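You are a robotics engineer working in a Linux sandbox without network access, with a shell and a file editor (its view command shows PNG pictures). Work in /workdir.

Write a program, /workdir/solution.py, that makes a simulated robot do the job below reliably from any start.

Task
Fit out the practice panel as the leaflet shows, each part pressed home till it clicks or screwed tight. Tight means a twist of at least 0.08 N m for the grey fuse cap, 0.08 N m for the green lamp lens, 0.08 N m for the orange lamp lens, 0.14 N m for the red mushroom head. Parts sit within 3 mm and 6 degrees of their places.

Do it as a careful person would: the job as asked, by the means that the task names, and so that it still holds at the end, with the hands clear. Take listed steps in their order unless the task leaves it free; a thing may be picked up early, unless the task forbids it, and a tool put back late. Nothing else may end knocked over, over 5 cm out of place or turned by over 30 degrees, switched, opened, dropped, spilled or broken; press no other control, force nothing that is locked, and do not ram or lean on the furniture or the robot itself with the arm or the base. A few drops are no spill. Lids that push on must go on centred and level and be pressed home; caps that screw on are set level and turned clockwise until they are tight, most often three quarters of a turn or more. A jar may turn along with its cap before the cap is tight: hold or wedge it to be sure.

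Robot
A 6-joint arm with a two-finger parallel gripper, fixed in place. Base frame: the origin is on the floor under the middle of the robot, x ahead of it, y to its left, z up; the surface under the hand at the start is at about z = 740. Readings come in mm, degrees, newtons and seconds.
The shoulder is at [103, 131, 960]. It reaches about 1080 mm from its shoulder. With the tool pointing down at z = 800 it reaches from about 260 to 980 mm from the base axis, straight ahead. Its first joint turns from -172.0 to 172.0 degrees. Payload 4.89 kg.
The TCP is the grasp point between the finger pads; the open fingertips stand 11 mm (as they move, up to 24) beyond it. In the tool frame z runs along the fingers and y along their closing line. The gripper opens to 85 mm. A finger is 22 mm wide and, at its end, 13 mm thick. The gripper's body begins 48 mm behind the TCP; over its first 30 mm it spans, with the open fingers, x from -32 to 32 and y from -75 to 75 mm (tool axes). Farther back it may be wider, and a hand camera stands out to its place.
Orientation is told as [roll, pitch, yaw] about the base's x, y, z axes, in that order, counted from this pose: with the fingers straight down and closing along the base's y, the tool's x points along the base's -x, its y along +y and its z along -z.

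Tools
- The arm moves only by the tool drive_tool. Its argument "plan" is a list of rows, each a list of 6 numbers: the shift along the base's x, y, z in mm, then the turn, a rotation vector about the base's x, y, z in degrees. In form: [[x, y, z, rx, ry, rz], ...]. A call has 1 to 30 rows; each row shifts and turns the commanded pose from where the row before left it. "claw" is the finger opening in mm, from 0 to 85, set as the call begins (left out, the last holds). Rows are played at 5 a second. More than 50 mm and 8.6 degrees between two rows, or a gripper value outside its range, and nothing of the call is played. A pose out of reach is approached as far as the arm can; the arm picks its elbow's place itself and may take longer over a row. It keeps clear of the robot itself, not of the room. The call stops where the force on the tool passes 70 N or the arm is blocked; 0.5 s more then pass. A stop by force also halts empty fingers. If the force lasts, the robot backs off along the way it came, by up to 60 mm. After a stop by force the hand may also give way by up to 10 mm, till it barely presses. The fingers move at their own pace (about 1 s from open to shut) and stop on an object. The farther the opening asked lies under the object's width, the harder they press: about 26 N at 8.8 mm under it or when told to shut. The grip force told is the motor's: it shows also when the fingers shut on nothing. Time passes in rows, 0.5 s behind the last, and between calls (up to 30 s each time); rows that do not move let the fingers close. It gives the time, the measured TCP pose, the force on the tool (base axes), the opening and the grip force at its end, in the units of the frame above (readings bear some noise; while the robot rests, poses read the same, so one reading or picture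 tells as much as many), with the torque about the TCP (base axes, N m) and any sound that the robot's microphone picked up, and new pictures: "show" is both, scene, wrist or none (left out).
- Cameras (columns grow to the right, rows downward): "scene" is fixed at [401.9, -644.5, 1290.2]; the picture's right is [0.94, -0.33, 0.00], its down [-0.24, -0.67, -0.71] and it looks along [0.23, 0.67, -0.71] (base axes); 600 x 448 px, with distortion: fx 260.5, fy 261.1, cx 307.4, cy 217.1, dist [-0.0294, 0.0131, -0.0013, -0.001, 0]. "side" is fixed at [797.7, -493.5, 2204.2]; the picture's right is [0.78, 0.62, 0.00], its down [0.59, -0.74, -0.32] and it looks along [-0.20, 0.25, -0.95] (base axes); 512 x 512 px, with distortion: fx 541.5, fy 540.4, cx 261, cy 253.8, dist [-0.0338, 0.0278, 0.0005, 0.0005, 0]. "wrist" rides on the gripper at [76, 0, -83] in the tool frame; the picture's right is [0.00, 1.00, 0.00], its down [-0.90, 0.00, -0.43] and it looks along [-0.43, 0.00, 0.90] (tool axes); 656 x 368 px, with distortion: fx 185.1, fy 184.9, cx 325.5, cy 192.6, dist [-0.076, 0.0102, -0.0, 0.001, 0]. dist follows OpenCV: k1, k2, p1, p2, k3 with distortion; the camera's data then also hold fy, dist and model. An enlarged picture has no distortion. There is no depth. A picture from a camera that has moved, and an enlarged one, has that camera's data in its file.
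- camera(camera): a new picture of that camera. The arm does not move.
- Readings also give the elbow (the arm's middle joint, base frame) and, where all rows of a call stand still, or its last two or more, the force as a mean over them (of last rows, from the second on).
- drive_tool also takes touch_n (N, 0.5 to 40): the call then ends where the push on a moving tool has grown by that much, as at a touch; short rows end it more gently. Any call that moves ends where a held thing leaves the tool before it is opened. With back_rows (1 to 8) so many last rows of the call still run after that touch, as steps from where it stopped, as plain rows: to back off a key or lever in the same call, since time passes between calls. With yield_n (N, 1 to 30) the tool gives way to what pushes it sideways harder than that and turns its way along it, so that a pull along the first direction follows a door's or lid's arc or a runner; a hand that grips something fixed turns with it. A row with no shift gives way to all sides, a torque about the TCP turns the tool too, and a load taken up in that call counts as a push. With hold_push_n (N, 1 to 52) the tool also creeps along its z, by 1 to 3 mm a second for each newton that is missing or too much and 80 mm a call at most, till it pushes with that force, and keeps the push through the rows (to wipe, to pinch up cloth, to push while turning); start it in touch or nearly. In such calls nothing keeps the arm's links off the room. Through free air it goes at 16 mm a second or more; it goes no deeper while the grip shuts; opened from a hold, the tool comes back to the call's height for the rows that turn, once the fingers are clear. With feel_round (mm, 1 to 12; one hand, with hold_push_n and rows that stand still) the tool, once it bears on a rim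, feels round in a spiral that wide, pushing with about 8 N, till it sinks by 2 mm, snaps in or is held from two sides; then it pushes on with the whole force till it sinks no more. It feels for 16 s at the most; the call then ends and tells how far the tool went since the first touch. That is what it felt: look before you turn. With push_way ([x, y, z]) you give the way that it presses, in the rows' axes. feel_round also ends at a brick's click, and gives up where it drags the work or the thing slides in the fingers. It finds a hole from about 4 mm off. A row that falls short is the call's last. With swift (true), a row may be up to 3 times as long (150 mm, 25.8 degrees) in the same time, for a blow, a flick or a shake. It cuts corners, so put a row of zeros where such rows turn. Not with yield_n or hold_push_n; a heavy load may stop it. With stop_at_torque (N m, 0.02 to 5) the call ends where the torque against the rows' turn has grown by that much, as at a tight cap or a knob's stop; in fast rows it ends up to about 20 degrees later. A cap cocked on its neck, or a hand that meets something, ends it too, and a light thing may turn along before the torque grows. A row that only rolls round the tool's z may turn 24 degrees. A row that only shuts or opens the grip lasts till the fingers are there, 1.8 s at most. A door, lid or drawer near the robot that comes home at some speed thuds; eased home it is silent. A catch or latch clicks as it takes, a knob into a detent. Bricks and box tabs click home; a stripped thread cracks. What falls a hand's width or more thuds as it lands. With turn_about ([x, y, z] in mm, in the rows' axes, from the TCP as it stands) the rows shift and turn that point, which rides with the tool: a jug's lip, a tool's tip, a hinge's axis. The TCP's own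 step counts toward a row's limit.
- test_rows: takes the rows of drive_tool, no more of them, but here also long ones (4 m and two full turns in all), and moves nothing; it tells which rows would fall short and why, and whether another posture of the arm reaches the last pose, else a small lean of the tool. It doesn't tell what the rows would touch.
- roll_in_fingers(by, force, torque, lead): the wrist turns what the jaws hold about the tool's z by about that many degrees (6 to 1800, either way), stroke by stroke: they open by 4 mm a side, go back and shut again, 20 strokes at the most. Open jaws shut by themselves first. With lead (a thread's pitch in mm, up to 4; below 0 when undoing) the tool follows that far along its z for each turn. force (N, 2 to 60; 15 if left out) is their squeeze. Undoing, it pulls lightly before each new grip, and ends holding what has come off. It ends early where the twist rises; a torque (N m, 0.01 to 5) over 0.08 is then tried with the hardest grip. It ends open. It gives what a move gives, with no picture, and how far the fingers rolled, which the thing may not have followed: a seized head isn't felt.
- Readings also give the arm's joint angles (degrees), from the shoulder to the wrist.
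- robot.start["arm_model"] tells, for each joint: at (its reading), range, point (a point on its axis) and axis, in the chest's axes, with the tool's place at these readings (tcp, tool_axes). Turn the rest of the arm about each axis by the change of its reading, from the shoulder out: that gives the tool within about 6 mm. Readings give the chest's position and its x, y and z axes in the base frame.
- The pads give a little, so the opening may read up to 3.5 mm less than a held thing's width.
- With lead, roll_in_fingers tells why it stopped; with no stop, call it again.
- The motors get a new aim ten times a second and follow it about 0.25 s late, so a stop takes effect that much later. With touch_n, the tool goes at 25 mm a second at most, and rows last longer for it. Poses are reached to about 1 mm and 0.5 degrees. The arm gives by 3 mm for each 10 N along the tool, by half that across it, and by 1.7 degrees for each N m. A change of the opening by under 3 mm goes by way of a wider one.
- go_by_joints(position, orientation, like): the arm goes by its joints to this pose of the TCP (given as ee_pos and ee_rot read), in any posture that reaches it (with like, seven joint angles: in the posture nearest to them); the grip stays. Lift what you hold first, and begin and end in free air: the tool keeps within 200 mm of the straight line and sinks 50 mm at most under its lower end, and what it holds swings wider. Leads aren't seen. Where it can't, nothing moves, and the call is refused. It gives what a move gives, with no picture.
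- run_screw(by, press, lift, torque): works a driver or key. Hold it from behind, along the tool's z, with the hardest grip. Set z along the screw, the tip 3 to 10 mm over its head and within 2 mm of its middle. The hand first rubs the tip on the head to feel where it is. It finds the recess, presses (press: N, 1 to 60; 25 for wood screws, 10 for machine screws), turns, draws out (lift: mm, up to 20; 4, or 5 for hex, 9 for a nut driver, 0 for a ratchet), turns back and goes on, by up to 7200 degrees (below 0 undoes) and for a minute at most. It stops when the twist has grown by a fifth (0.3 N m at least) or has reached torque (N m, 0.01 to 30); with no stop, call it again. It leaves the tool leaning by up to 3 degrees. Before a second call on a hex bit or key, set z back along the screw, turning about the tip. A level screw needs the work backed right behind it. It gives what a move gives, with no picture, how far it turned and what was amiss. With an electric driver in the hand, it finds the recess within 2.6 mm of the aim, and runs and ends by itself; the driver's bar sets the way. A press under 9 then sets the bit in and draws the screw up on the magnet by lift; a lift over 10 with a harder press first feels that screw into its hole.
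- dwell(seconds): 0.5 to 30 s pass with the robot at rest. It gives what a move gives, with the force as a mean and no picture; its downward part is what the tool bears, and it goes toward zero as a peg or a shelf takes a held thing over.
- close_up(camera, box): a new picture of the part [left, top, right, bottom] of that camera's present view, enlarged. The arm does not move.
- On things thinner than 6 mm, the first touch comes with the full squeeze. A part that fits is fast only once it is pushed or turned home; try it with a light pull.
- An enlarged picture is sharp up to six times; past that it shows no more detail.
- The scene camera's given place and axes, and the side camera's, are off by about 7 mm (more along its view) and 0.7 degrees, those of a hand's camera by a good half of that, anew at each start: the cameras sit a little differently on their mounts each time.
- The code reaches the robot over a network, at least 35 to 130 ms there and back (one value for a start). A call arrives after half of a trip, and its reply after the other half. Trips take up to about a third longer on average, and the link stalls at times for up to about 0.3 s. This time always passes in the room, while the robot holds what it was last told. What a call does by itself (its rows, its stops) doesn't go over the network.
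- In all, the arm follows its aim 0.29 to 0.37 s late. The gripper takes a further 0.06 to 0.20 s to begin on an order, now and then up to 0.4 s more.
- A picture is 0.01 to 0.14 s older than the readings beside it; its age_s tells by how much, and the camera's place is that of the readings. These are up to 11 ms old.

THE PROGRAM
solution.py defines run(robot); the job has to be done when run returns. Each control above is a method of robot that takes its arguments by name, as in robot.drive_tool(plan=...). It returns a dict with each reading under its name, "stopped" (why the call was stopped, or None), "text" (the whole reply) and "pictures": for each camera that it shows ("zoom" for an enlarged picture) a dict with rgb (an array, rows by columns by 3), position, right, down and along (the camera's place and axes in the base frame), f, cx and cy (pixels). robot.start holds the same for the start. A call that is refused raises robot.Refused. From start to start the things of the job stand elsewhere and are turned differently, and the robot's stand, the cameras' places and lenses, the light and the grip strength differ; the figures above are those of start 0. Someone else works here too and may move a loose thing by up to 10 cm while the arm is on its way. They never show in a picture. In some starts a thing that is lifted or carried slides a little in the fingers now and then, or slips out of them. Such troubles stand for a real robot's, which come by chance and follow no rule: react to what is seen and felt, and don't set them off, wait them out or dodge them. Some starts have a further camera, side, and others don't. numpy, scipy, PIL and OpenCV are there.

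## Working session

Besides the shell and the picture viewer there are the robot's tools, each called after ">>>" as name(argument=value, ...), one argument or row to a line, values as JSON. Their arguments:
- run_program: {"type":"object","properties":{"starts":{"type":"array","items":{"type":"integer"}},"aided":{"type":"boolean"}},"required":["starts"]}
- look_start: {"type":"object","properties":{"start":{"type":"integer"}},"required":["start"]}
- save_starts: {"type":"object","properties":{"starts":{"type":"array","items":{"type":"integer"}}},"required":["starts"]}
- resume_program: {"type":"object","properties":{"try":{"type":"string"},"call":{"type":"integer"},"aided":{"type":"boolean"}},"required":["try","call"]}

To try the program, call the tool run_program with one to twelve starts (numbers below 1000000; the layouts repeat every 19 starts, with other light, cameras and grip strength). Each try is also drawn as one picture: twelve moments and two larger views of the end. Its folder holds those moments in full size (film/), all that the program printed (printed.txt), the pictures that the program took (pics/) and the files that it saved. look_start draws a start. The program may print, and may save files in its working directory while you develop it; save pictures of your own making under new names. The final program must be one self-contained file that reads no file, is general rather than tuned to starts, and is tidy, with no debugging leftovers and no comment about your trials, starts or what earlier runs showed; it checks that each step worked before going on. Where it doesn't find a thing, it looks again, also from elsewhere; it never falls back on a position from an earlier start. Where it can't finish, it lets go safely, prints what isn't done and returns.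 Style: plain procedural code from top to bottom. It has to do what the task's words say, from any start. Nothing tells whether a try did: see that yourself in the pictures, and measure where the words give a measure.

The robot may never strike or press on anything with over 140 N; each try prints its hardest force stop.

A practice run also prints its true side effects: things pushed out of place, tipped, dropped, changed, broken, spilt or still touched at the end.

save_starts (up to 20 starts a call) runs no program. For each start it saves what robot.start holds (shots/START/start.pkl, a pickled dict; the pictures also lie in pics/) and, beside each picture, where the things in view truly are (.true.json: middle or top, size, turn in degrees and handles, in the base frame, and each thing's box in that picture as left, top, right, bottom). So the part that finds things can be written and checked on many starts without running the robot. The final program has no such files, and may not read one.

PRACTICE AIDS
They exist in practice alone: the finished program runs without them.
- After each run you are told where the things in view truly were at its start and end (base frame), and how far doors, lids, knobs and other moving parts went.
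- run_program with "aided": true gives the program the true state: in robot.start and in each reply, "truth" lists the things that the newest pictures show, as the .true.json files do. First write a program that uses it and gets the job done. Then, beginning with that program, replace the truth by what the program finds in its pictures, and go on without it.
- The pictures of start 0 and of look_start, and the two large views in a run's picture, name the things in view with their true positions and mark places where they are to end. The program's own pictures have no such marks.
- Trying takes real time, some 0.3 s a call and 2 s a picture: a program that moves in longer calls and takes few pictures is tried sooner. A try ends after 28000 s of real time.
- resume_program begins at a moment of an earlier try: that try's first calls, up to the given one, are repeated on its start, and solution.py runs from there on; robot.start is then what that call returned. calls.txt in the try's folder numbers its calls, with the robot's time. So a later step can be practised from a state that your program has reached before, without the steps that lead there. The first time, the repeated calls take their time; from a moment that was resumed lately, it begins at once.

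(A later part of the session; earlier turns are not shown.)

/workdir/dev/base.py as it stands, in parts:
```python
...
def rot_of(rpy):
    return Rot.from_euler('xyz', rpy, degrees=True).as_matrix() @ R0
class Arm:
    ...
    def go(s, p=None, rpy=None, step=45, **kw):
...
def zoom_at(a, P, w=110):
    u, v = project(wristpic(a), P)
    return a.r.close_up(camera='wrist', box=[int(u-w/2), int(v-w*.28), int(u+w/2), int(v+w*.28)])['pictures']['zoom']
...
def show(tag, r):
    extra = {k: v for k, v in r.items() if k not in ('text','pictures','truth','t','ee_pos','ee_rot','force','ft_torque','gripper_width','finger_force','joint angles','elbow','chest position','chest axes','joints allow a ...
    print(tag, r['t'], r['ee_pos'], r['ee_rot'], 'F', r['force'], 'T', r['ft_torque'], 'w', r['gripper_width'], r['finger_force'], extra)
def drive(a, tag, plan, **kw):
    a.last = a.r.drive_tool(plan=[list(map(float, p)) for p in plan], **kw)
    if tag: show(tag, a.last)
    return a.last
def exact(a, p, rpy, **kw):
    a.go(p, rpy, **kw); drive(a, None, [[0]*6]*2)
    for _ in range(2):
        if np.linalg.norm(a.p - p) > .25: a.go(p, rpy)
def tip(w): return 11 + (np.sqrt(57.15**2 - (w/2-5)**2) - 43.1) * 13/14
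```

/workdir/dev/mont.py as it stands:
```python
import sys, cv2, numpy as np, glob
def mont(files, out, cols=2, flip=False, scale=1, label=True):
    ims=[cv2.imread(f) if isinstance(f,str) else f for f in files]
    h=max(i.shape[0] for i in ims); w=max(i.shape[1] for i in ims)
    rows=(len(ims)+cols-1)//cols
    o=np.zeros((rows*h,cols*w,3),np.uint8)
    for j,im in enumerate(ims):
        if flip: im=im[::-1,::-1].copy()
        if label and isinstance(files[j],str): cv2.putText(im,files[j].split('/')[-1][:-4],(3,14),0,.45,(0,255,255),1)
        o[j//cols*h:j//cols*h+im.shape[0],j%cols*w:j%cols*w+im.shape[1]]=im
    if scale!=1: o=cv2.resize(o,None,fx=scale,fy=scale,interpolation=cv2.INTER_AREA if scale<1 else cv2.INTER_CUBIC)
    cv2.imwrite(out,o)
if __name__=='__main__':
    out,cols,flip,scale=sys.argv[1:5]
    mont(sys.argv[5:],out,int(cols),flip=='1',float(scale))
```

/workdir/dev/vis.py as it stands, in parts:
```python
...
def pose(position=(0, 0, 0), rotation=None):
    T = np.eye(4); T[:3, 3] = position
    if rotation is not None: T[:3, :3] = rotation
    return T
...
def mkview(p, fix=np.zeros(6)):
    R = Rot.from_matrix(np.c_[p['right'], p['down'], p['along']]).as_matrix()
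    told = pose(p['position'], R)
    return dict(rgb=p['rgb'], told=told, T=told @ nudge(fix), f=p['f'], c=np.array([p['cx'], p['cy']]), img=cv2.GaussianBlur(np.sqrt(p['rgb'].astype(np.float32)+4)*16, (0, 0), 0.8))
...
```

```bash
cd /workdir; sed -e "s/{'stopped': .*/STOPPED/" -e "s/'mean force'/mf/" -e 's/ F \[[^]]*\]\(.*mf\)/\1/' runs/006_start0/printed.txt | head -82 | cut -c1-150; python3 dev/mont.py pics/a.png 4 1 .75 runs/006_start0/pics/*zoom.png
```

```text
table w85 7.1 [560.0, -450.4, 750.9] [0.0, 0.0, 0.0] F [-0.7, -0.7, -0.3] T [0.02, 0.03, 0.0] w 85.3 0.1 STOPPED
table w56 12.6 [559.5, -450.1, 759.7] [0.0, 0.0, 0.0] F [-0.7, 0.3, 0.9] T [0.01, -0.02, 0.01] w 56.6 0.1 STOPPED
table w30 17.6 [562.1, -452.0, 763.5] [0.0, 0.0, 0.0] F [0.6, -0.2, 0.9] T [-0.01, -0.01, 0.02] w 30.5 0.0 STOPPED
table w0 22.4 [559.8, -449.9, 763.9] [0.1, 0.1, 0.0] F [0.1, -0.8, 0.0] T [-0.01, 0.05, -0.01] w 0.0 19.8 STOPPED
at 34.7 [505.8, 310.0, 790.3] [0.2, -0.3, 51.9] F [0.7, 0.1, 0.6] T [0.02, 0.03, -0.01] w 70.3 0.1 {}
grip 36.7 [505.9, 310.3, 790.9] [-0.2, -0.1, 52.0] T [0.08, -0.01, -0.02] w 56.1 25.3 {mf: [-0.05, -0.09, 1.99]}
up 38.2 [504.4, 310.8, 930.9] [-0.2, 0.0, 52.0] F [0.0, 0.1, -0.5] T [-0.05, 0.01, -0.01] w 56.1 25.7 {}
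seat z 819.6
over 43.8 [526.6, 95.3, 837.4] [0.0, 0.2, 89.6] F [-0.6, -0.1, -1.1] T [0.01, -0.01, -0.04] w 56.1 25.5 {}
touch 45.5 [527.1, 94.3, 832.4] [0.0, 0.2, 89.6] F [0.1, 0.6, -1.0] T [0.05, -0.05, -0.04] w 56.1 25.2 STOPPED
 push 46.7 [527.0, 94.1, 832.4] [-0.1, 0.0, 89.6] T [0.11, -0.02, 0.06] w 56.1 25.7 {mf: [0.65, 2.17, 2.51]}
 push 48.0 [527.0, 94.3, 832.4] [-0.2, 0.1, 89.6] T [0.06, -0.05, 0.0] w 56.1 26.0 {mf: [1.44, 0.48, 4.72]}
 push 49.2 [527.7, 95.0, 830.2] [-0.4, 0.0, 89.6] T [0.07, -0.17, 0.03] w 56.1 26.0 {mf: [3.59, 1.99, 4.14]}
 push 50.5 [527.8, 95.0, 829.1] [-0.3, 0.0, 89.6] T [0.12, -0.12, -0.01] w 56.1 25.5 {mf: [3.25, 2.55, 5.33]}
 push 51.7 [527.7, 94.8, 827.1] [-0.4, -0.2, 89.6] T [0.21, -0.19, 0.03] w 56.1 25.4 {mf: [3.61, 4.66, 4.38]}
 push 53.0 [527.7, 94.8, 826.7] [-0.4, -0.3, 89.6] T [0.22, -0.13, 0.02] w 56.1 25.3 {mf: [3.17, 5.14, 6.29]}
 push 54.2 [527.8, 95.1, 826.2] [-0.3, -0.1, 89.6] T [0.14, -0.04, -0.01] w 56.1 25.2 {mf: [1.63, 2.63, 8.15]}
 push 55.5 [527.8, 94.7, 825.4] [-0.4, -0.2, 89.6] T [0.22, -0.08, 0.01] w 56.1 25.5 {mf: [1.55, 4.92, 10.61]}
 push 56.7 [527.8, 94.7, 825.2] [-0.4, -0.3, 89.6] T [0.21, -0.02, 0.03] w 56.1 25.7 {mf: [1.02, 5.11, 12.58]}
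 push 58.0 [527.8, 95.2, 822.8] [-0.3, -0.1, 89.6] T [0.12, -0.01, -0.03] w 56.1 25.8 {mf: [0.74, 3.16, 11.77]}
 push 59.2 [527.6, 95.1, 821.5] [-0.3, 0.0, 89.6] T [0.12, -0.02, 0.03] w 56.1 25.4 {mf: [0.62, 2.88, 11.14], 'heard': 'snap'}
 push 60.5 [527.9, 94.6, 820.7] [-0.2, -0.3, 89.6] T [0.26, -0.17, -0.01] w 56.1 25.9 {mf: [1.01, 3.89, 14.11]}
relax 61.5 [527.9, 94.6, 820.7] [-0.2, -0.3, 89.6] F [3.3, 6.0, 4.2] T [0.21, -0.14, 0.06] w 56.1 26.3 {}
pull 62.8 [527.9, 94.6, 820.7] [-0.2, -0.2, 89.6] T [0.18, -0.2, -0.01] w 56.1 25.1 {mf: [3.13, 2.25, 1.0]}
back 63.8 [527.9, 94.6, 820.7] [-0.2, -0.3, 89.6] F [3.5, 4.1, 5.2] T [0.22, -0.07, 0.02] w 56.1 25.4 {}
open 65.5 [527.9, 94.6, 820.8] [-0.2, -0.3, 89.6] T [0.01, 0.01, 0.0] w 65.8 0.2 {mf: [-0.03, 0.07, -0.13]}
at 74.9 [415.4, 341.9, 789.4] [0.3, 0.3, 3.6] F [0.5, 0.4, -1.3] T [-0.03, 0.01, 0.0] w 70.1 0.0 {}
grip 76.9 [415.5, 342.5, 789.4] [-0.1, 0.4, 3.6] T [-0.01, -0.03, 0.01] w 56.2 25.1 {mf: [0.05, -0.07, 0.25]}
up 78.4 [416.4, 342.9, 929.9] [-0.1, 0.5, 3.6] F [0.3, 0.8, -0.5] T [-0.02, 0.0, 0.03] w 56.2 25.5 {}
seat z 819.6
over 85.4 [526.8, 44.8, 837.9] [-0.3, 0.3, -89.6] F [1.1, -0.3, -0.4] T [-0.02, -0.01, 0.0] w 56.2 25.5 {}
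touch 87.2 [527.9, 45.1, 831.2] [-0.3, 0.3, -89.6] F [1.1, 1.0, -0.2] T [0.01, 0.0, -0.03] w 56.2 25.5 STOPPED
 push 88.4 [528.0, 45.2, 831.1] [-0.4, 0.1, -89.6] T [0.13, -0.01, -0.02] w 56.2 25.2 {mf: [0.8, 3.38, 2.31]}
 push 89.7 [528.0, 45.4, 831.0] [-0.4, -0.1, -89.6] T [0.04, 0.02, 0.03] w 56.2 25.3 {mf: [-0.61, 4.01, 7.31]}
 push 90.9 [528.0, 45.6, 830.6] [-0.4, -0.1, -89.6] T [0.08, 0.08, -0.05] w 56.2 26.0 {mf: [-0.96, 4.82, 9.54]}
 push 92.2 [528.3, 46.0, 826.5] [-0.2, 0.3, -89.6] T [0.22, -0.1, -0.01] w 56.2 26.2 {mf: [1.48, 4.6, 3.11]}
 push 93.4 [528.1, 46.0, 825.6] [-0.2, 0.3, -89.6] T [0.25, -0.01, 0.02] w 56.2 25.6 {mf: [2.23, 5.98, 4.95]}
 push 94.7 [528.3, 46.0, 824.7] [-0.5, 0.4, -89.6] T [0.28, 0.0, 0.01] w 56.2 25.4 {mf: [-0.52, 6.57, 7.13]}
 push 95.9 [528.1, 46.1, 824.2] [-0.3, 0.3, -89.6] T [0.26, 0.02, 0.0] w 56.2 26.4 {mf: [0.29, 5.98, 10.18]}
 push 97.2 [528.1, 46.2, 823.7] [-0.3, 0.1, -89.6] T [0.17, 0.02, 0.05] w 56.2 26.4 {mf: [-0.68, 4.15, 12.37]}
 push 98.4 [528.2, 46.1, 823.2] [-0.3, 0.3, -89.6] T [0.21, 0.0, 0.02] w 56.2 25.9 {mf: [-0.87, 5.95, 14.86]}
 push 99.7 [528.1, 46.0, 820.2] [-0.2, 0.3, -89.6] T [0.24, 0.01, 0.03] w 56.2 25.6 {mf: [-0.18, 5.91, 11.57], 'heard': 'snap'}
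 push 100.9 [528.0, 46.1, 819.3] [-0.2, 0.3, -89.6] T [0.3, -0.03, -0.02] w 56.2 25.7 {mf: [-0.1, 6.0, 12.13]}
 push 102.2 [527.9, 46.1, 819.2] [-0.1, 0.3, -89.6] T [0.27, -0.1, 0.01] w 56.2 25.9 {mf: [-0.87, 6.18, 15.9]}
relax 103.2 [527.9, 46.1, 819.2] [-0.1, 0.4, -89.6] F [3.0, 5.6, 2.2] T [0.3, 0.05, 0.01] w 56.2 26.1 {}
pull 104.5 [527.9, 46.1, 819.3] [-0.1, 0.4, -89.6] T [0.22, -0.14, 0.01] w 56.2 25.5 {mf: [4.15, 5.46, -3.66]}
back 105.5 [527.9, 46.1, 819.3] [-0.1, 0.4, -89.6] F [1.9, 5.5, -0.3] T [0.25, -0.32, 0.04] w 56.2 25.6 {}
open 107.2 [527.9, 46.1, 819.3] [-0.1, 0.4, -89.6] T [0.0, -0.04, -0.03] w 65.9 0.0 {mf: [-0.18, -0.02, -0.07]}
at 115.6 [361.9, -145.2, 774.4] [0.2, 0.1, -46.4] F [0.5, -1.0, 0.2] T [0.0, -0.02, 0.0] w 44.0 0.1 {}
grip 117.1 [362.0, -145.3, 774.4] [0.2, 0.1, -46.0] T [0.0, 0.04, -0.02] w 29.9 26.1 {mf: [0.08, 0.23, 0.23]}
up 118.5 [361.8, -143.6, 929.3] [0.2, 0.1, -46.0] F [0.0, 0.0, -0.8] T [0.03, -0.02, -0.01] w 29.9 25.9 {}
seat z 860.2
over 124.6 [520.2, 95.2, 873.1] [-0.2, -0.4, -90.2] F [0.2, 0.6, -0.6] T [-0.05, 0.0, -0.03] w 29.9 25.8 {}
touch 126.4 [519.8, 95.8, 865.7] [-0.3, -0.3, -90.2] F [-0.3, -0.8, 0.4] T [0.03, -0.01, 0.02] w 29.9 25.3 STOPPED
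 push 127.7 [519.8, 95.8, 865.7] [-0.3, -0.4, -90.2] T [0.01, -0.03, 0.02] w 29.9 25.6 {mf: [-0.13, 0.24, 0.15]}
 push 128.9 [519.8, 95.3, 863.7] [-0.2, -0.2, -90.3] T [0.1, -0.02, -0.01] w 29.9 25.4 {mf: [0.71, 2.35, 0.43]}
 push 130.2 [519.6, 95.6, 862.3] [-0.2, -0.3, -90.2] T [0.03, -0.03, 0.0] w 29.9 25.8 {mf: [0.71, 2.11, 0.61]}
 push 131.4 [519.9, 95.7, 861.2] [-0.2, -0.3, -90.2] T [-0.01, 0.02, 0.0] w 29.9 26.2 {mf: [-0.03, 0.38, 1.9]}
 push 132.7 [520.1, 96.0, 860.5] [0.1, -0.2, -90.2] T [0.09, -0.16, -0.02] w 29.9 25.8 {mf: [0.56, 1.33, 3.72], 'heard': 'snap'}
 push 133.9 [520.2, 95.9, 860.4] [0.0, -0.1, -90.2] T [0.07, -0.12, 0.01] w 29.9 26.1 {mf: [-0.13, 2.59, 8.44]}
 push 135.2 [520.3, 96.1, 860.4] [0.0, -0.2, -90.2] T [0.12, -0.1, 0.02] w 29.9 25.3 {mf: [-1.71, 0.31, 10.5]}
 push 136.5 [520.2, 95.9, 860.4] [0.1, -0.1, -90.2] T [0.12, -0.09, 0.02] w 29.9 25.8 {mf: [-2.06, 2.68, 15.77]}
 push 137.7 [520.2, 96.1, 860.4] [0.0, -0.3, -90.2] T [0.07, -0.02, 0.0] w 29.9 26.1 {mf: [-3.72, 0.8, 18.83]}
 push 139.0 [520.2, 96.1, 860.3] [0.0, -0.3, -90.2] T [0.09, 0.02, -0.01] w 29.9 26.0 {mf: [-5.1, 0.62, 23.54]}
 push 140.2 [520.2, 96.1, 860.3] [-0.1, -0.3, -90.2] T [0.05, 0.1, -0.01] w 29.9 26.2 {mf: [-5.39, 0.86, 26.33]}
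 push 141.5 [520.1, 95.9, 860.0] [0.1, -0.2, -90.2] T [0.03, 0.14, 0.0] w 29.9 25.2 {mf: [-5.3, 2.97, 31.08]}
relax 142.5 [519.9, 95.8, 860.0] [0.2, -0.2, -90.2] F [3.7, 2.3, 4.9] T [0.05, -0.1, -0.01] w 29.9 26.4 {}
pull 143.8 [520.0, 96.0, 860.1] [0.1, -0.3, -90.2] T [-0.02, -0.08, 0.01] w 29.9 26.1 {mf: [1.0, 0.51, 3.3]}
back 144.8 [520.0, 95.9, 860.1] [0.1, -0.2, -90.2] F [0.7, 2.4, 6.1] T [0.01, -0.05, 0.01] w 29.9 25.5 {}
open 146.5 [520.0, 95.9, 860.1] [0.1, -0.2, -90.2] T [0.01, -0.04, -0.03] w 40.1 0.1 {mf: [0.22, -0.04, 0.04]}
at 155.5 [419.3, -388.1, 780.5] [0.2, 0.1, -99.4] F [-0.4, -0.2, 0.2] T [0.04, 0.04, 0.0] w 42.2 0.1 {}
grip 157.0 [418.6, -387.9, 780.4] [-0.3, 0.2, -99.4] T [0.04, 0.0, 0.04] w 27.7 25.9 {mf: [-0.17, 0.06, -0.15]}
up 158.4 [421.9, -390.0, 930.5] [-0.3, 0.3, -99.4] F [-0.2, 0.7, -0.5] T [0.01, 0.05, 0.02] w 27.7 25.6 {}
seat z 825.4
over 165.0 [532.0, -20.7, 836.8] [0.2, -0.3, -89.9] F [-0.8, -0.7, -0.6] T [0.0, 0.01, -0.05] w 27.7 26.0 {}
touch 166.4 [532.5, -19.7, 833.3] [0.2, -0.3, -89.9] F [0.3, 0.1, -0.9] T [0.03, 0.01, 0.0] w 27.7 25.6 STOPPED
 push 167.7 [532.3, -19.9, 832.8] [0.3, -0.1, -89.9] T [0.11, 0.01, -0.02] w 27.7 25.6 {mf: [0.33, 2.83, 1.13]}
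 push 168.9 [532.4, -19.7, 831.8] [0.2, -0.3, -89.9] T [0.04, -0.01, -0.01] w 27.7 25.8 {mf: [-0.72, 1.19, 3.24]}
 push 170.2 [532.4, -19.8, 831.3] [0.3, -0.1, -89.9] T [0.1, 0.0, 0.01] w 27.7 25.4 {mf: [-0.39, 3.05, 6.26]}
 push 171.5 [532.4, -19.8, 830.8] [0.3, -0.1, -89.9] T [0.12, 0.0, 0.01] w 27.7 26.0 {mf: [-0.72, 3.66, 9.2]}
 push 172.7 [532.5, -19.9, 829.6] [0.3, -0.1, -89.9] T [0.13, 0.02, 0.03] w 27.7 25.3 {mf: [-0.81, 3.64, 10.54]}
 push 174.0 [532.6, -19.9, 829.3] [0.3, -0.1, -89.9] T [0.1, 0.05, -0.03] w 27.7 25.6 {mf: [-1.31, 3.81, 12.68]}
```

View /workdir/pics/a.png

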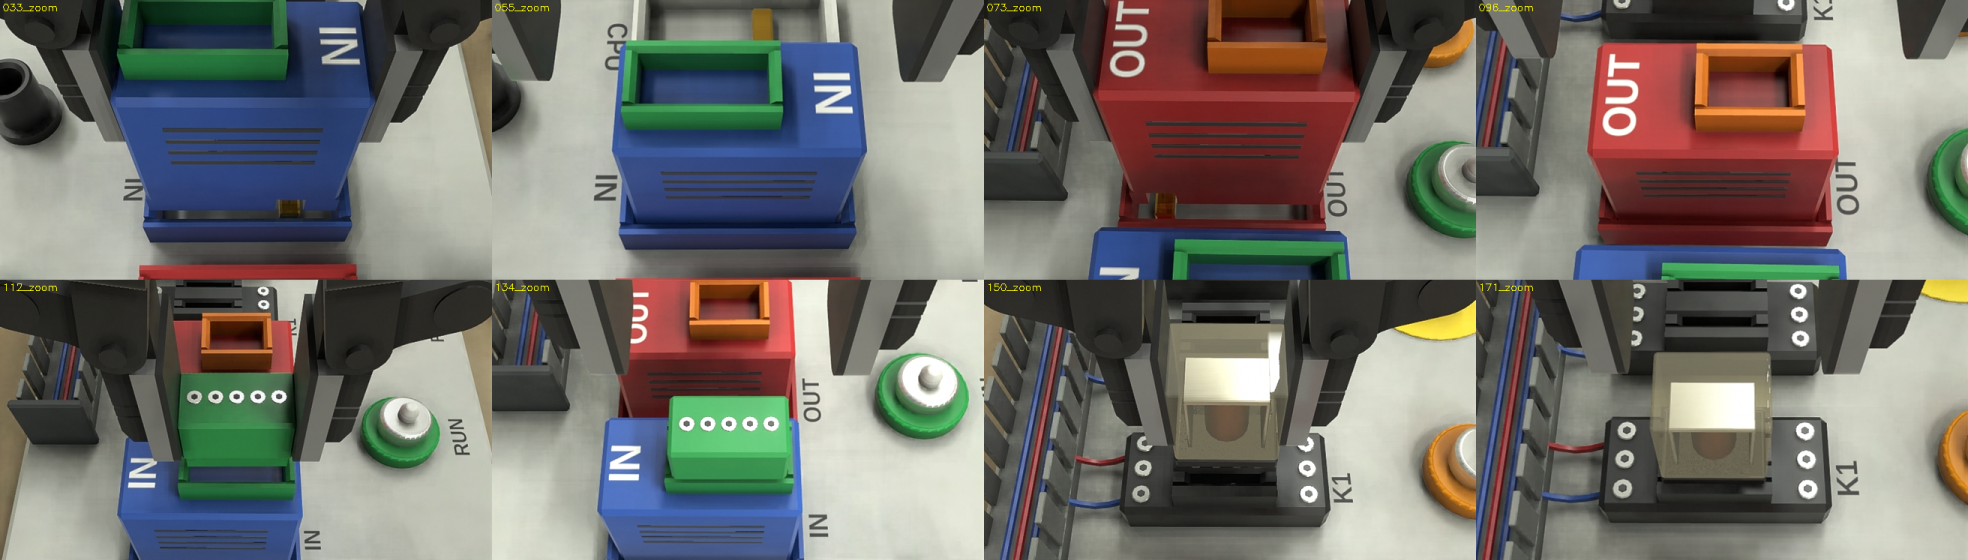

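```bash
cd /workdir; cat > dev/f7.py <<'EOF'
import sys; sys.path.insert(0,'dev')
from dimfit import *
from base import rot_of
import pickle
log=pickle.load(open('runs/005_start0/log.pkl','rb'))
o=[]
for t,p,r in log[::3]:
    T=pose(r['ee_pos'],rot_of(r['ee_rot'])); v=mkview(p); X=np.linalg.inv(T)@v['told']
    print(t[:8],r['ee_rot'],X[:3,3].round(2),Rot.from_matrix(X[:3,:3]).as_rotvec(degrees=True).round(2))
EOF
python3 dev/f7.py
```

```text
panel [0.1, 25.0, 0.1] [ 76.94  -0.2  -82.41] [-20.08 -19.97  88.42]
panel [0.1, -14.8, 0.0] [ 77.36  -0.26 -83.02] [-20.03 -19.95  88.43]
panel [0.1, 19.9, 89.9] [ 76.42   0.87 -82.73] [-19.94 -20.02  88.36]
panel [-0.1, -20.1, -69.9] [ 76.67  -1.31 -82.68] [-20.01 -19.97  88.42]
panel [-0.1, 0.1, -150.2] [ 74.91  -0.31 -82.87] [-19.92 -19.95  88.39]
panel [-0.6, 0.2, 170.5] [ 75.16   0.59 -82.95] [-19.87 -20.02  88.36]
white fu [0.0, 14.8, 3.9] [ 77.03  -0.27 -82.35] [-20.13 -19.96  88.37]
black po [0.0, 15.2, 31.6] [ 77.1    0.52 -82.57] [-20.1  -19.99  88.39]
white pr [0.2, 14.8, 15.2] [ 77.32   0.17 -82.38] [-20.08 -19.99  88.4 ]
blue inp [-0.1, 15.1, 31.9] [ 77.05   0.17 -82.37] [-20.05 -20.03  88.41]
red outp [-0.1, 14.7, 39.2] [ 77.2    0.36 -82.31] [-20.06 -20.06  88.36]
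green te [0.0, 14.9, -21.8] [ 76.89  -0.56 -82.5 ] [-20.   -19.97  88.4 ]
orange t [-0.4, 14.9, -7.4] [ 77.25  -0.46 -82.41] [-20.07 -20.01  88.31]
clear re [1.5, 11.0, -15.2] [ 76.99  -0.5  -82.77] [-20.03 -19.99  88.4 ]
clear re [-0.1, 14.9, -33.8] [ 76.7   -0.91 -82.45] [-20.08 -19.95  88.42]
clear re [0.0, 15.1, -42.8] [ 76.81  -0.95 -82.44] [-20.04 -19.93  88.4 ]
grey fus [0.0, 15.0, -48.0] [ 76.77  -1.07 -82.65] [-20.05 -19.91  88.42]
green la [0.0, 15.4, -37.1] [ 76.69  -1.15 -82.91] [-20.02 -19.98  88.38]
orange l [0.1, 14.9, -10.7] [ 77.14  -0.68 -82.33] [-20.09 -19.94  88.35]
red mush [-0.1, 14.9, -39.2] [ 76.97  -1.14 -82.69] [-20.06 -19.93  88.41]
cover [0.1, 14.8, 0.2] [ 76.95  -0.17 -82.58] [-20.06 -19.92  88.37]
tray [0.0, 15.0, 0.1] [ 77.33  -0.61 -82.29] [-20.03 -20.01  88.35]
```

```bash
cd /workdir; cat >> dev/f7.py <<'EOF'
A=[];b=[];Rs=[]
for t,p,r in log:
    R=rot_of(r['ee_rot']); A.append(np.c_[R,np.eye(3)]); b.append(p['position']-r['ee_pos']); Rs.append((R,mkview(p)['told'][:3,:3]))
A=np.vstack(A); b=np.concatenate(b); x=np.linalg.lstsq(A,b,rcond=None)[0]; print('fit',x.round(2),(A@x-b).reshape(-1,3).std(0).round(3))
X0=np.c_[[0,1,0],[-.9025,0,-.4306],[-.4306,0,.9025]]
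f=lambda v:np.concatenate([Rot.from_matrix((Rot.from_rotvec(v[:3],degrees=True).as_matrix()@R@X0@Rot.from_rotvec(v[3:],degrees=True).as_matrix()).T@C).as_rotvec(degrees=True) for R,C in Rs])
s=least_squares(f,np.zeros(6)); print('fit',s.x.round(3),s.fun.reshape(-1,3).std(0).round(3))
for i in range(19):
    s=pickle.load(open(f'shots/{i}/start.pkl','rb')); p=s['pictures']['wrist']; R=rot_of(s['ee_rot'])
    print('fit',i,(p['position']-s['ee_pos']-R@[76,0,-83]).round(1),Rot.from_matrix((R@X0).T@mkview(p)['told'][:3,:3]).as_rotvec(degrees=True).round(2),p['cx'],p['cy'],p['dist'][:2])
EOF
python3 dev/f7.py | grep fit
```

```text
fit [ 7.612e+01 -1.000e-02 -8.296e+01 -1.140e+00 -3.300e-01 -1.400e-01] [0.141 0.138 0.146]
fit [ 0.05  -0.034 -0.022  0.023  0.008 -0.012] [0.031 0.031 0.026]
fit 0 [-1.2 -0.2 -0.2] [-0.    0.04  0.05] 325.5 192.6 [-0.076   0.0102]
fit 1 [0.5 0.  1.5] [-0.04 -0.   -0.03] 325.5 192.6 [-0.076   0.0102]
fit 2 [-1.8 -0.1  1.4] [-0.06 -0.   -0.01] 325.5 192.6 [-0.076   0.0102]
fit 3 [-1.1  0.6  1.5] [-0.01 -0.09 -0.06] 325.5 192.6 [-0.076   0.0102]
fit 4 [-0.7 -0.8  1.5] [ 0.01 -0.07 -0.11] 325.5 192.6 [-0.076   0.0102]
fit 5 [-0.3  0.8  1.6] [ 0.03  0.1  -0.05] 325.5 192.6 [-0.076   0.0102]
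fit 6 [-1.5 -0.2  1.4] [0.03 0.01 0.12] 325.5 192.6 [-0.076   0.0102]
fit 7 [-1.5 -0.8  1.5] [ 0.01 -0.    0.07] 325.5 192.6 [-0.076   0.0102]
fit 8 [-1.5 -0.5  1.4] [0.   0.02 0.07] 325.5 192.6 [-0.076   0.0102]
fit 9 [-1.7  0.7  1.6] [ 0.01 -0.05  0.  ] 325.5 192.6 [-0.076   0.0102]
fit 10 [0.  0.8 1.2] [ 0.04 -0.03  0.19] 325.5 192.6 [-0.076   0.0102]
fit 11 [-0.8  1.3  1.4] [-0.05 -0.05 -0.03] 325.5 192.6 [-0.076   0.0102]
fit 12 [-2.  -0.7  1.5] [-0.09  0.01  0.03] 325.5 192.6 [-0.076   0.0102]
fit 13 [-0.6  0.9  1.3] [ 0.09 -0.07 -0.03] 325.5 192.6 [-0.076   0.0102]
fit 14 [-1.8 -1.2  1.4] [ 0.02  0.02 -0.06] 325.5 192.6 [-0.076   0.0102]
fit 15 [ 0.3 -0.3  1.4] [0.09 0.05 0.09] 325.5 192.6 [-0.076   0.0102]
fit 16 [-0.3 -0.7  1.2] [-0.03 -0.11 -0.01] 325.5 192.6 [-0.076   0.0102]
fit 17 [-2.1  0.9  1.5] [0.07 0.04 0.04] 325.5 192.6 [-0.076   0.0102]
fit 18 [-1.4  1.   1.6] [ 0.07 -0.   -0.05] 325.5 192.6 [-0.076   0.0102]
```

```bash
cd /workdir; python3 - <<'EOF'
s=open('dev/base.py').read()
s=s.replace("""    print(tag, r['t'], r['ee_pos'], r['ee_rot'], 'F', r['force'], 'T', r['ft_torque'], 'w', r['gripper_width'], r['finger_force'], extra)""",
"""    F = extra.pop('mean force', r['force']); st = extra.pop('stopped', None)
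    extra = {k: v for k, v in extra.items() if v != (st or '').split(': ', 1)[-1]}
    print(tag, r['t'], r['ee_pos'], r['ee_rot'], 'F', [round(f, 1) for f in F], 'T', r['ft_torque'], 'w', r['gripper_width'], r['finger_force'], (st or '')[:70], extra or '')""")
open('dev/base.py','w').write(s)
EOF
cat dev/base.py > solution.py; cat >> solution.py <<'EOF'
PX, PY = 513.1, 30.25
Z = [[0]*6]
def pick(a, x, y, yaw, w, ztip, open_extra=14):
    x += 1.14; y += .33
    a.go([a.p[0], a.p[1], 930]); a.go([x, y, 930], [0, 0, yaw], claw=w+open_extra)
    z = 740 + ztip + tip(w)
    exact(a, [x, y, z+8], [0, 0, yaw]); exact(a, [x, y, z], [0, 0, yaw])
    drive(a, None, Z*2, claw=0); print('grip off', (a.p-[x,y,z]).round(1), a.last['gripper_width'])
    a.go([x, y, 930])
def over(a, x, y, yaw, w, ztip, zseat, depth):
    z = 740 + zseat + ztip + tip(w)
    a.go([x, y, 930], [0, 0, yaw])
    exact(a, [x, y, z + depth + 3], [0, 0, yaw]); print('seat', x, y, round(z, 1)); show('over', a.last)
    return z
def put(a, x, y, yaw, w, ztip, zseat, depth, push=25, pic=False, **kw):
    z = over(a, x, y, yaw, w, ztip, zseat, depth)
    if pic: zoom_at(a, [x, y, 740+zseat+depth+10], 200)
    drive(a, ' push', Z*10, hold_push_n=push, **kw)
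    drive(a, ' push', Z*5, hold_push_n=push)
    drive(a, ' rest', Z*3)
    drive(a, 'open', Z*2, claw=w+10)
    a.go([x, y, z+50])
    if pic: zoom_at(a, [x, y, 740+zseat+depth], 200)
def screw(a, x, y, w, ztip, zseat, torque):
    z = over(a, x, y, 0, w, ztip, zseat, 14)
    drive(a, ' push', Z*12, hold_push_n=5)
    zoom_at(a, [x, y, 740+zseat+10], 200)
    for i in range(3):
        a.last = a.r.roll_in_fingers(by=720, force=15, torque=torque, lead=2); show('roll', a.last)
        if i == 0: print(a.last['text'])
        a.r.close_up(camera='scene', box=[215,130,330,250])
        if 'tight' in a.last['text'] or 'twist' in a.last['text']: break
    a.go(a.p + [0,0,60]); zoom_at(a, [x, y, 740+zseat+10], 130)
def run(robot):
    a = Arm(robot)
    pick(a, 579.79, 354.52, -120.48+90, 56, 30); put(a, PX+15, PY+165, 90, 56, 30, 30, 14)
    pick(a, 674.08, 184.24, 17.31-90, 56, 30); put(a, PX+15+1.5, PY+115-1.5, -90, 56, 30, 30, 14, yield_n=2)
    pick(a, 505.17, 309.76, -37.94+90, 56, 30); put(a, PX+15+2.5, PY+65+2, 90, 56, 30, 30, 14, feel_round=4)
    pick(a, 663.9, -445.68, 166.73-270, 28, 17); put(a, PX+20+1, PY-100+1.5, -90, 28, 17, 45, 7, feel_round=3)
    pick(a, 763.57, 358.95, 1.75+90, 31, 1.5); put(a, PX+85, PY-85, 90, 31, 1.5, 49, 7, pic=True)
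    pick(a, 667.69, 46.63, 90, 10, 26); put(a, PX-65, PY+160, 0, 10, 26, 27, 25, push=6, pic=True)
    pick(a, 460.12, -514.82, -40, 26, 10); screw(a, PX-65, PY+160, 26, 10, 42, .12)
    pick(a, 499.12, -383, -40, 30, 4); screw(a, PX-65, PY+15, 30, 4, 38, .12)
    pick(a, 397.48, -327.2, 20, 40, 12); screw(a, PX-65, PY-145, 40, 12, 50, .2)
EOF
```

```text
(no output)
```

>>> run_program(
  starts=[0],
  aided=true,
)

```text
start 0: the program ran to its end; ended at 477 s after 207 calls; force stops 0; side effects: none; picture: runs/007_start0/film.png
truly, at the start (base frame, mm): white fuse middle [669.0, 47.0, 759.0], turned 164.0 degrees; white fuse middle [683.0, -182.0, 759.0], turned 109.0 degrees; black power module middle [581.0, 355.0, 769.0], turned 150.0 degrees; white processor module middle [675.0, 184.0, 769.0], turned -73.0 degrees; blue input module middle [506.0, 310.0, 772.0], turned -128.0 degrees; red output module middle [417.0, 342.0, 772.0], turned 3.0 degrees; green terminal block middle [363.0, -145.0, 752.0], turned -46.0 degrees; orange terminal block middle [695.0, -88.0, 752.0], turned -116.0 degrees; clear relay middle [834.0, -314.0, 760.0], turned 1.0 degrees; clear relay middle [665.0, -446.0, 760.0], turned 77.0 degrees; clear relay middle [420.0, -388.0, 760.0], turned 81.0 degrees; grey fuse cap middle [394.0, -237.0, 754.0], turned -31.0 degrees; grey fuse cap middle [461.0, -515.0, 754.0], turned -72.0 degrees; green lamp lens middle [500.0, -383.0, 751.0], turned -98.0 degrees; orange lamp lens middle [355.0, -67.0, 751.0], turned -99.0 degrees; red mushroom head middle [399.0, -327.0, 754.0], turned -75.0 degrees
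truly, at the end (base frame, mm): white fuse middle [448.0, 190.0, 789.0], turned 75.0 degrees; white fuse middle [683.0, -182.0, 759.0], turned 109.0 degrees; black power module middle [528.0, 195.0, 799.0], turned -90.0 degrees; white processor module middle [528.0, 145.0, 799.0], turned -90.0 degrees; blue input module middle [528.0, 95.0, 802.0], turned -90.0 degrees; red output module middle [417.0, 342.0, 772.0], turned 3.0 degrees; green terminal block middle [363.0, -145.0, 752.0], turned -46.0 degrees; orange terminal block middle [695.0, -88.0, 752.0], turned -116.0 degrees; clear relay middle [834.0, -314.0, 760.0], turned 1.0 degrees; clear relay middle [665.0, -446.0, 760.0], turned 77.0 degrees; clear relay middle [420.0, -388.0, 760.0], turned 81.0 degrees; grey fuse cap middle [394.0, -237.0, 754.0], turned -31.0 degrees; grey fuse cap middle [448.0, 190.0, 799.0], turned -30.0 degrees; green lamp lens middle [448.0, 45.0, 790.0], turned -53.0 degrees; orange lamp lens middle [355.0, -67.0, 751.0], turned -99.0 degrees; red mushroom head middle [448.0, -115.0, 804.0], turned -87.0 degrees
he wrist rose to the torque asked for {'fingers rolled': 681.0, 'strokes': 7}
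t: 283.6
ee_pos: [448.4, 190.1, 818.1]
ee_rot: [0.2, 0.8, 4.1]
force: [-0.5, 0.1, -0.6]
mean force: [-0.17, -0.06, 0.19]
ft_torque: [0.03, 0.02, 0.03]
gripper_width: 38.8
finger_force: 0.1
joint angles: [7.9, 11.0, 0.0, 132.6, 142.9, 89.8, 3.7]
elbow: [141.7, 16.1, 1376.3]
chest position: [0.0, -0.2, 959.9]
chest axes: [[1.0, 0.0, 0.0], [0.0, 1.0, 0.0], [0.0, 0.0, 1.0]]
fingers rolled: 681.0
strokes: 7
stopped: the twist at the wrist rose to the torque asked for
grip off [ 0.  -0.   0.8] 30.3
seat 448.1 45.25 805.2
over 306.7 [447.1, 45.0, 822.5] [0.1, 0.3, 0.0] F [0.2, -0.1, -0.3] T [0.01, -0.02, 0.01] w 30.3 26.0  
 push 309.8 [448.0, 45.0, 809.3] [0.1, 0.2, 0.0] F [0.4, 0.1, 1.4] T [0.03, -0.04, -0.03] w 30.3 25.8  
roll 369.2 [447.8, 44.9, 806.8] [0.2, 0.3, 0.9] F [-0.0, -0.1, -0.0] T [0.03, -0.02, -0.03] w 44.7 0.0 the twist at the wrist rose to the torque asked for {'fingers rolled': 700.0, 'strokes': 7}
t: 369.2
ee_pos: [447.8, 44.9, 806.8]
ee_rot: [0.2, 0.3, 0.9]
force: [-0.1, -0.5, -0.5]
mean force: [-0.04, -0.06, -0.03]
ft_torque: [0.03, -0.02, -0.03]
gripper_width: 44.7
finger_force: 0.0
joint angles: [-13.6, 7.9, 0.0, 139.8, 147.4, 89.9, -14.5]
elbow: [117.8, -7.4, 1379.5]
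chest position: [0.0, -0.2, 959.9]
chest axes: [[1.0, 0.0, 0.0], [0.0, 1.0, 0.0], [0.0, 0.0, 1.0]]
fingers rolled: 700.0
strokes: 7
stopped: the twist at the wrist rose to the torque asked for
grip off [ 0.1  0.8 -0.9] 39.7
seat 448.1 -114.75 824.2
over 391.7 [448.1, -114.8, 840.9] [0.2, 0.0, 0.3] F [0.3, -0.2, -0.6] T [-0.01, -0.01, 0.0] w 39.7 25.6  
 push 394.7 [448.5, -115.1, 827.9] [0.2, 0.0, 0.2] F [-0.4, 0.2, 1.8] T [0.02, 0.03, 0.0] w 39.7 25.6  
roll 438.4 [448.2, -114.8, 827.4] [0.8, 0.2, -179.8] F [0.0, -0.1, -0.1] T [0.01, 0.02, -0.02] w 58.7 0.0  {'fingers rolled': 720.0, 'strokes': 5}
t: 438.4
ee_pos: [448.2, -114.8, 827.4]
ee_rot: [0.8, 0.2, -179.8]
force: [0.4, 0.0, -0.7]
mean force: [0.01, -0.14, -0.13]
ft_torque: [0.01, 0.02, -0.02]
gripper_width: 58.7
finger_force: 0.0
joint angles: [-35.5, 6.1, 0.0, 137.1, 143.8, 90.6, 144.3]
elbow: [102.5, -22.0, 1381.4]
chest position: [0.0, -0.2, 959.9]
chest axes: [[1.0, 0.0, 0.0], [0.0, 1.0, 0.0], [0.0, 0.0, 1.0]]
fingers rolled: 720.0
strokes: 5
roll 475.5 [448.3, -115.0, 827.0] [-0.6, 0.0, -119.1] F [-0.0, 0.1, -0.1] T [0.03, 0.0, -0.02] w 59.3 0.2 the twist at the wrist rose to the torque asked for {'fingers rolled': 316.0, 'strokes': 4}
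```

```bash
cd /workdir; R=$(ls -d runs/* | tail -1); cut -c1-330 $R/printed.txt; python3 dev/mont.py pics/a.png 4 0 .75 $R/pics/*zoom.png
```

```text
grip off [-0.8  0.2  0.7] 56.0
seat 528.1 195.25 819.6
over 24.4 [527.5, 194.8, 837.1] [-0.3, 0.3, 89.8] F [0.3, -0.3, -0.7] T [0.02, -0.02, -0.01] w 56.0 26.3  
 push 27.1 [527.9, 194.1, 820.2] [-0.2, 0.3, 89.8] F [-2.0, -3.7, 14.0] T [0.0, 0.26, 0.04] w 56.0 25.6  {'heard': 'snap'}
 push 28.7 [527.9, 194.0, 820.0] [-0.3, 0.3, 89.8] F [-3.7, -5.0, 23.6] T [-0.03, 0.31, 0.09] w 56.0 25.6  
 rest 30.0 [527.9, 194.0, 819.9] [-0.3, 0.3, 89.8] F [-3.3, -4.8, 22.8] T [-0.05, 0.29, 0.08] w 56.0 25.8  
open 32.0 [527.8, 194.0, 819.9] [-0.3, 0.2, 89.8] F [0.1, -0.1, 0.2] T [-0.02, 0.03, -0.03] w 66.5 0.1  
grip off [ 0.9 -0.4 -0.9] 55.8
seat 529.6 143.75 819.6
over 55.8 [529.9, 143.0, 837.0] [-0.2, -0.1, -90.2] F [-1.0, -1.1, -0.5] T [-0.03, 0.0, -0.01] w 55.8 25.0  
 push 58.5 [527.9, 144.8, 818.7] [-0.1, 0.0, -90.2] F [-2.3, 1.4, 12.9] T [0.07, 0.1, -0.03] w 55.8 25.5  {'heard': 'snap'}
 push 60.1 [528.0, 144.8, 818.3] [0.2, 0.0, -90.1] F [-1.5, 1.8, 22.8] T [0.03, -0.06, 0.02] w 55.8 25.9  
 rest 61.4 [528.0, 144.7, 818.2] [0.2, 0.1, -90.1] F [-1.6, 1.8, 22.8] T [0.06, -0.01, 0.0] w 55.8 25.1  
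open 63.9 [528.0, 144.8, 818.3] [0.1, 0.0, -90.1] F [-0.2, 0.1, 0.1] T [-0.04, -0.01, -0.03] w 66.1 0.1  
grip off [ 1.4  0.2 -1. ] 56.2
seat 530.6 97.25 819.6
over 86.6 [530.8, 96.9, 837.1] [0.0, 0.1, 90.0] F [-0.6, 0.0, -0.8] T [0.0, 0.01, -0.02] w 56.2 25.3  
 push 91.1 [528.0, 96.4, 818.5] [0.1, 0.3, 89.9] F [-2.5, 0.5, 8.4] T [-0.08, -0.01, 0.01] w 56.2 25.5 stopped in row 10: it sank and bears again, or is held from two sides; {'the tool went since the first touch': [-2.5, -0.5, -13.5], 'heard': 'snap'}
 push 92.7 [528.1, 96.4, 818.5] [0.1, 0.3, 89.9] F [-5.1, 0.9, 20.8] T [-0.01, 0.18, -0.02] w 56.2 25.8  
 rest 94.0 [528.1, 96.4, 818.4] [0.1, 0.3, 89.9] F [-5.8, 0.6, 24.0] T [0.07, 0.15, -0.04] w 56.2 25.8  
open 96.3 [528.1, 96.4, 818.4] [0.1, 0.3, 89.9] F [-0.2, -0.0, 0.2] T [0.03, 0.01, -0.03] w 66.1 0.2  
grip off [-80.6 344.2 145.4] 0.0
seat 534.1 -68.25 825.4
over 114.8 [587.7, -106.1, 925.0] [2.0, 0.1, 150.5] F [0.5, 0.2, 0.2] T [-0.01, 0.03, -0.01] w 0.0 20.8  {'out of reach, approached as far as the arm can': 'row 1 (row 1: joint 6 at its end (1 is at the shoulder); short by 7.0 mm and 8.0 degrees)'}
 push 127.5 [587.3, -108.2, 845.5] [2.5, 0.1, 150.5] F [0.1, -0.0, -0.0] T [0.03, 0.01, 0.03] w 0.0 21.6  
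 push 129.1 [587.6, -109.0, 822.0] [2.3, 0.1, 150.5] F [-0.9, 1.3, 5.4] T [0.27, 0.15, 0.05] w 0.0 21.5  
 rest 130.4 [587.6, -109.0, 822.0] [2.2, 0.0, 150.5] F [-3.4, 3.3, 16.8] T [0.23, 0.12, 0.04] w 0.0 20.6  
open 132.9 [587.6, -109.1, 822.1] [2.2, 0.0, 150.5] F [-0.2, -0.2, 0.6] T [0.0, -0.06, 0.0] w 38.2 0.1  
grip off [-0.3 -0.4  0.6] 31.1
seat 598.1 -54.75 813.6
over 157.2 [598.2, -54.1, 823.8] [-0.2, -0.1, 90.2] F [-0.1, -2.0, 2.8] T [0.19, 0.06, 0.03] w 31.1 26.2  
 push 160.0 [598.7, -54.3, 812.9] [-0.3, 0.5, 90.2] F [-0.5, 0.8, 17.2] T [-0.03, -0.16, -0.04] w 31.8 26.0  
 push 161.6 [597.7, -54.2, 805.6] [-0.3, 0.5, 90.2] F [-0.2, -0.2, 18.2] T [0.01, -0.07, -0.01] w 31.1 25.3  
 rest 162.9 [596.5, -54.6, 801.2] [-0.7, 0.3, 90.1] F [-4.9, -2.5, 3.8] T [-0.01, -0.29, -0.02] w 30.6 26.3  
open 165.2 [596.7, -54.7, 801.3] [-0.8, 0.3, 90.1] F [1.5, -0.0, -0.2] T [-0.02, -0.04, 0.01] w 41.0 0.1  
grip off [-0.1 -1.1  0.2] 10.1
seat 448.1 190.25 817.0
over 187.7 [447.8, 190.9, 844.1] [-0.2, 0.4, 0.3] F [0.5, -0.1, -0.5] T [0.01, 0.0, 0.0] w 10.1 25.8  
 push 190.5 [447.6, 190.4, 826.9] [-0.2, 0.4, 0.3] F [-0.1, -0.4, 0.2] T [-0.02, 0.01, 0.02] w 10.1 25.6  
 push 192.1 [447.7, 190.4, 820.1] [-0.2, 0.5, 0.3] F [-0.4, -0.1, 2.3] T [-0.02, 0.07, 0.01] w 10.1 25.8  
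 rest 193.4 [447.8, 190.4, 820.1] [-0.2, 0.4, 0.3] F [-1.5, -0.2, 7.5] T [0.0, 0.04, 0.01] w 10.1 26.1  
open 195.2 [447.8, 190.4, 820.2] [-0.2, 0.4, 0.3] F [0.0, 0.1, 0.0] T [0.0, 0.03, -0.02] w 20.0 0.1  
grip off [-0.1  0.3 -0.2] 25.9
seat 448.1 190.25 815.5
over 221.7 [447.6, 190.4, 831.9] [0.1, 0.3, 0.0] F [-0.6, 0.5, -0.7] T [0.03, -0.02, 0.0] w 25.9 25.5  
 push 224.7 [447.6, 190.0, 822.3] [0.1, 0.3, 0.0] F [-0.7, -0.3, 2.3] T [-0.03, -0.01, 0.05] w 25.9 26.2  
roll 283.6 [448.4, 190.1, 818.1] [0.2, 0.8, 4.1] F [-0.2, -0.1, 0.2] T [0.03, 0.02, 0.03] w 38.8 0.1 the twist at the wrist rose to the torque asked for {'fingers rolled': 681.0, 'strokes': 7}
t: 283.6
ee_pos: [448.4, 190.1, 818.1]
ee_rot: [0.2, 0.8, 4.1]
force: [-0.5, 0.1, -0.6]
mean force: [-0.17, -0.06, 0.19]
ft_torque: [0.03, 0.02, 0.03]
gripper_width: 38.8
finger_force: 0.1
joint angles: [7.9, 11.0, 0.0, 132.6, 142.9, 89.8, 3.7]
elbow: [141.7, 16.1, 1376.3]
chest position: [0.0, -0.2, 959.9]
chest axes: [[1.0, 0.0, 0.0], [0.0, 1.0, 0.0], [0.0, 0.0, 1.0]]
fingers rolled: 681.0
strokes: 7
stopped: the twist at the wrist rose to the torque asked for
grip off [ 0.  -0.   0.8] 30.3
seat 448.1 45.25 805.2
over 306.7 [447.1, 45.0, 822.5] [0.1, 0.3, 0.0] F [0.2, -0.1, -0.3] T [0.01, -0.02, 0.01] w 30.3 26.0  
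 push 309.8 [448.0, 45.0, 809.3] [0.1, 0.2, 0.0] F [0.4, 0.1, 1.4] T [0.03, -0.04, -0.03] w 30.3 25.8  
roll 369.2 [447.8, 44.9, 806.8] [0.2, 0.3, 0.9] F [-0.0, -0.1, -0.0] T [0.03, -0.02, -0.03] w 44.7 0.0 the twist at the wrist rose to the torque asked for {'fingers rolled': 700.0, 'strokes': 7}
t: 369.2
ee_pos: [447.8, 44.9, 806.8]
ee_rot: [0.2, 0.3, 0.9]
force: [-0.1, -0.5, -0.5]
mean force: [-0.04, -0.06, -0.03]
ft_torque: [0.03, -0.02, -0.03]
gripper_width: 44.7
finger_force: 0.0
joint angles: [-13.6, 7.9, 0.0, 139.8, 147.4, 89.9, -14.5]
elbow: [117.8, -7.4, 1379.5]
chest position: [0.0, -0.2, 959.9]
chest axes: [[1.0, 0.0, 0.0], [0.0, 1.0, 0.0], [0.0, 0.0, 1.0]]
fingers rolled: 700.0
strokes: 7
stopped: the twist at the wrist rose to the torque asked for
grip off [ 0.1  0.8 -0.9] 39.7
seat 448.1 -114.75 824.2
over 391.7 [448.1, -114.8, 840.9] [0.2, 0.0, 0.3] F [0.3, -0.2, -0.6] T [-0.01, -0.01, 0.0] w 39.7 25.6  
 push 394.7 [448.5, -115.1, 827.9] [0.2, 0.0, 0.2] F [-0.4, 0.2, 1.8] T [0.02, 0.03, 0.0] w 39.7 25.6  
roll 438.4 [448.2, -114.8, 827.4] [0.8, 0.2, -179.8] F [0.0, -0.1, -0.1] T [0.01, 0.02, -0.02] w 58.7 0.0  {'fingers rolled': 720.0, 'strokes': 5}
t: 438.4
ee_pos: [448.2, -114.8, 827.4]
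ee_rot: [0.8, 0.2, -179.8]
force: [0.4, 0.0, -0.7]
mean force: [0.01, -0.14, -0.13]
ft_torque: [0.01, 0.02, -0.02]
gripper_width: 58.7
finger_force: 0.0
joint angles: [-35.5, 6.1, 0.0, 137.1, 143.8, 90.6, 144.3]
elbow: [102.5, -22.0, 1381.4]
chest position: [0.0, -0.2, 959.9]
chest axes: [[1.0, 0.0, 0.0], [0.0, 1.0, 0.0], [0.0, 0.0, 1.0]]
fingers rolled: 720.0
strokes: 5
roll 475.5 [448.3, -115.0, 827.0] [-0.6, 0.0, -119.1] F [-0.0, 0.1, -0.1] T [0.03, 0.0, -0.02] w 59.3 0.2 the twist at the wrist rose to the torque asked for {'fingers rolled': 316.0, 'strokes': 4}
```

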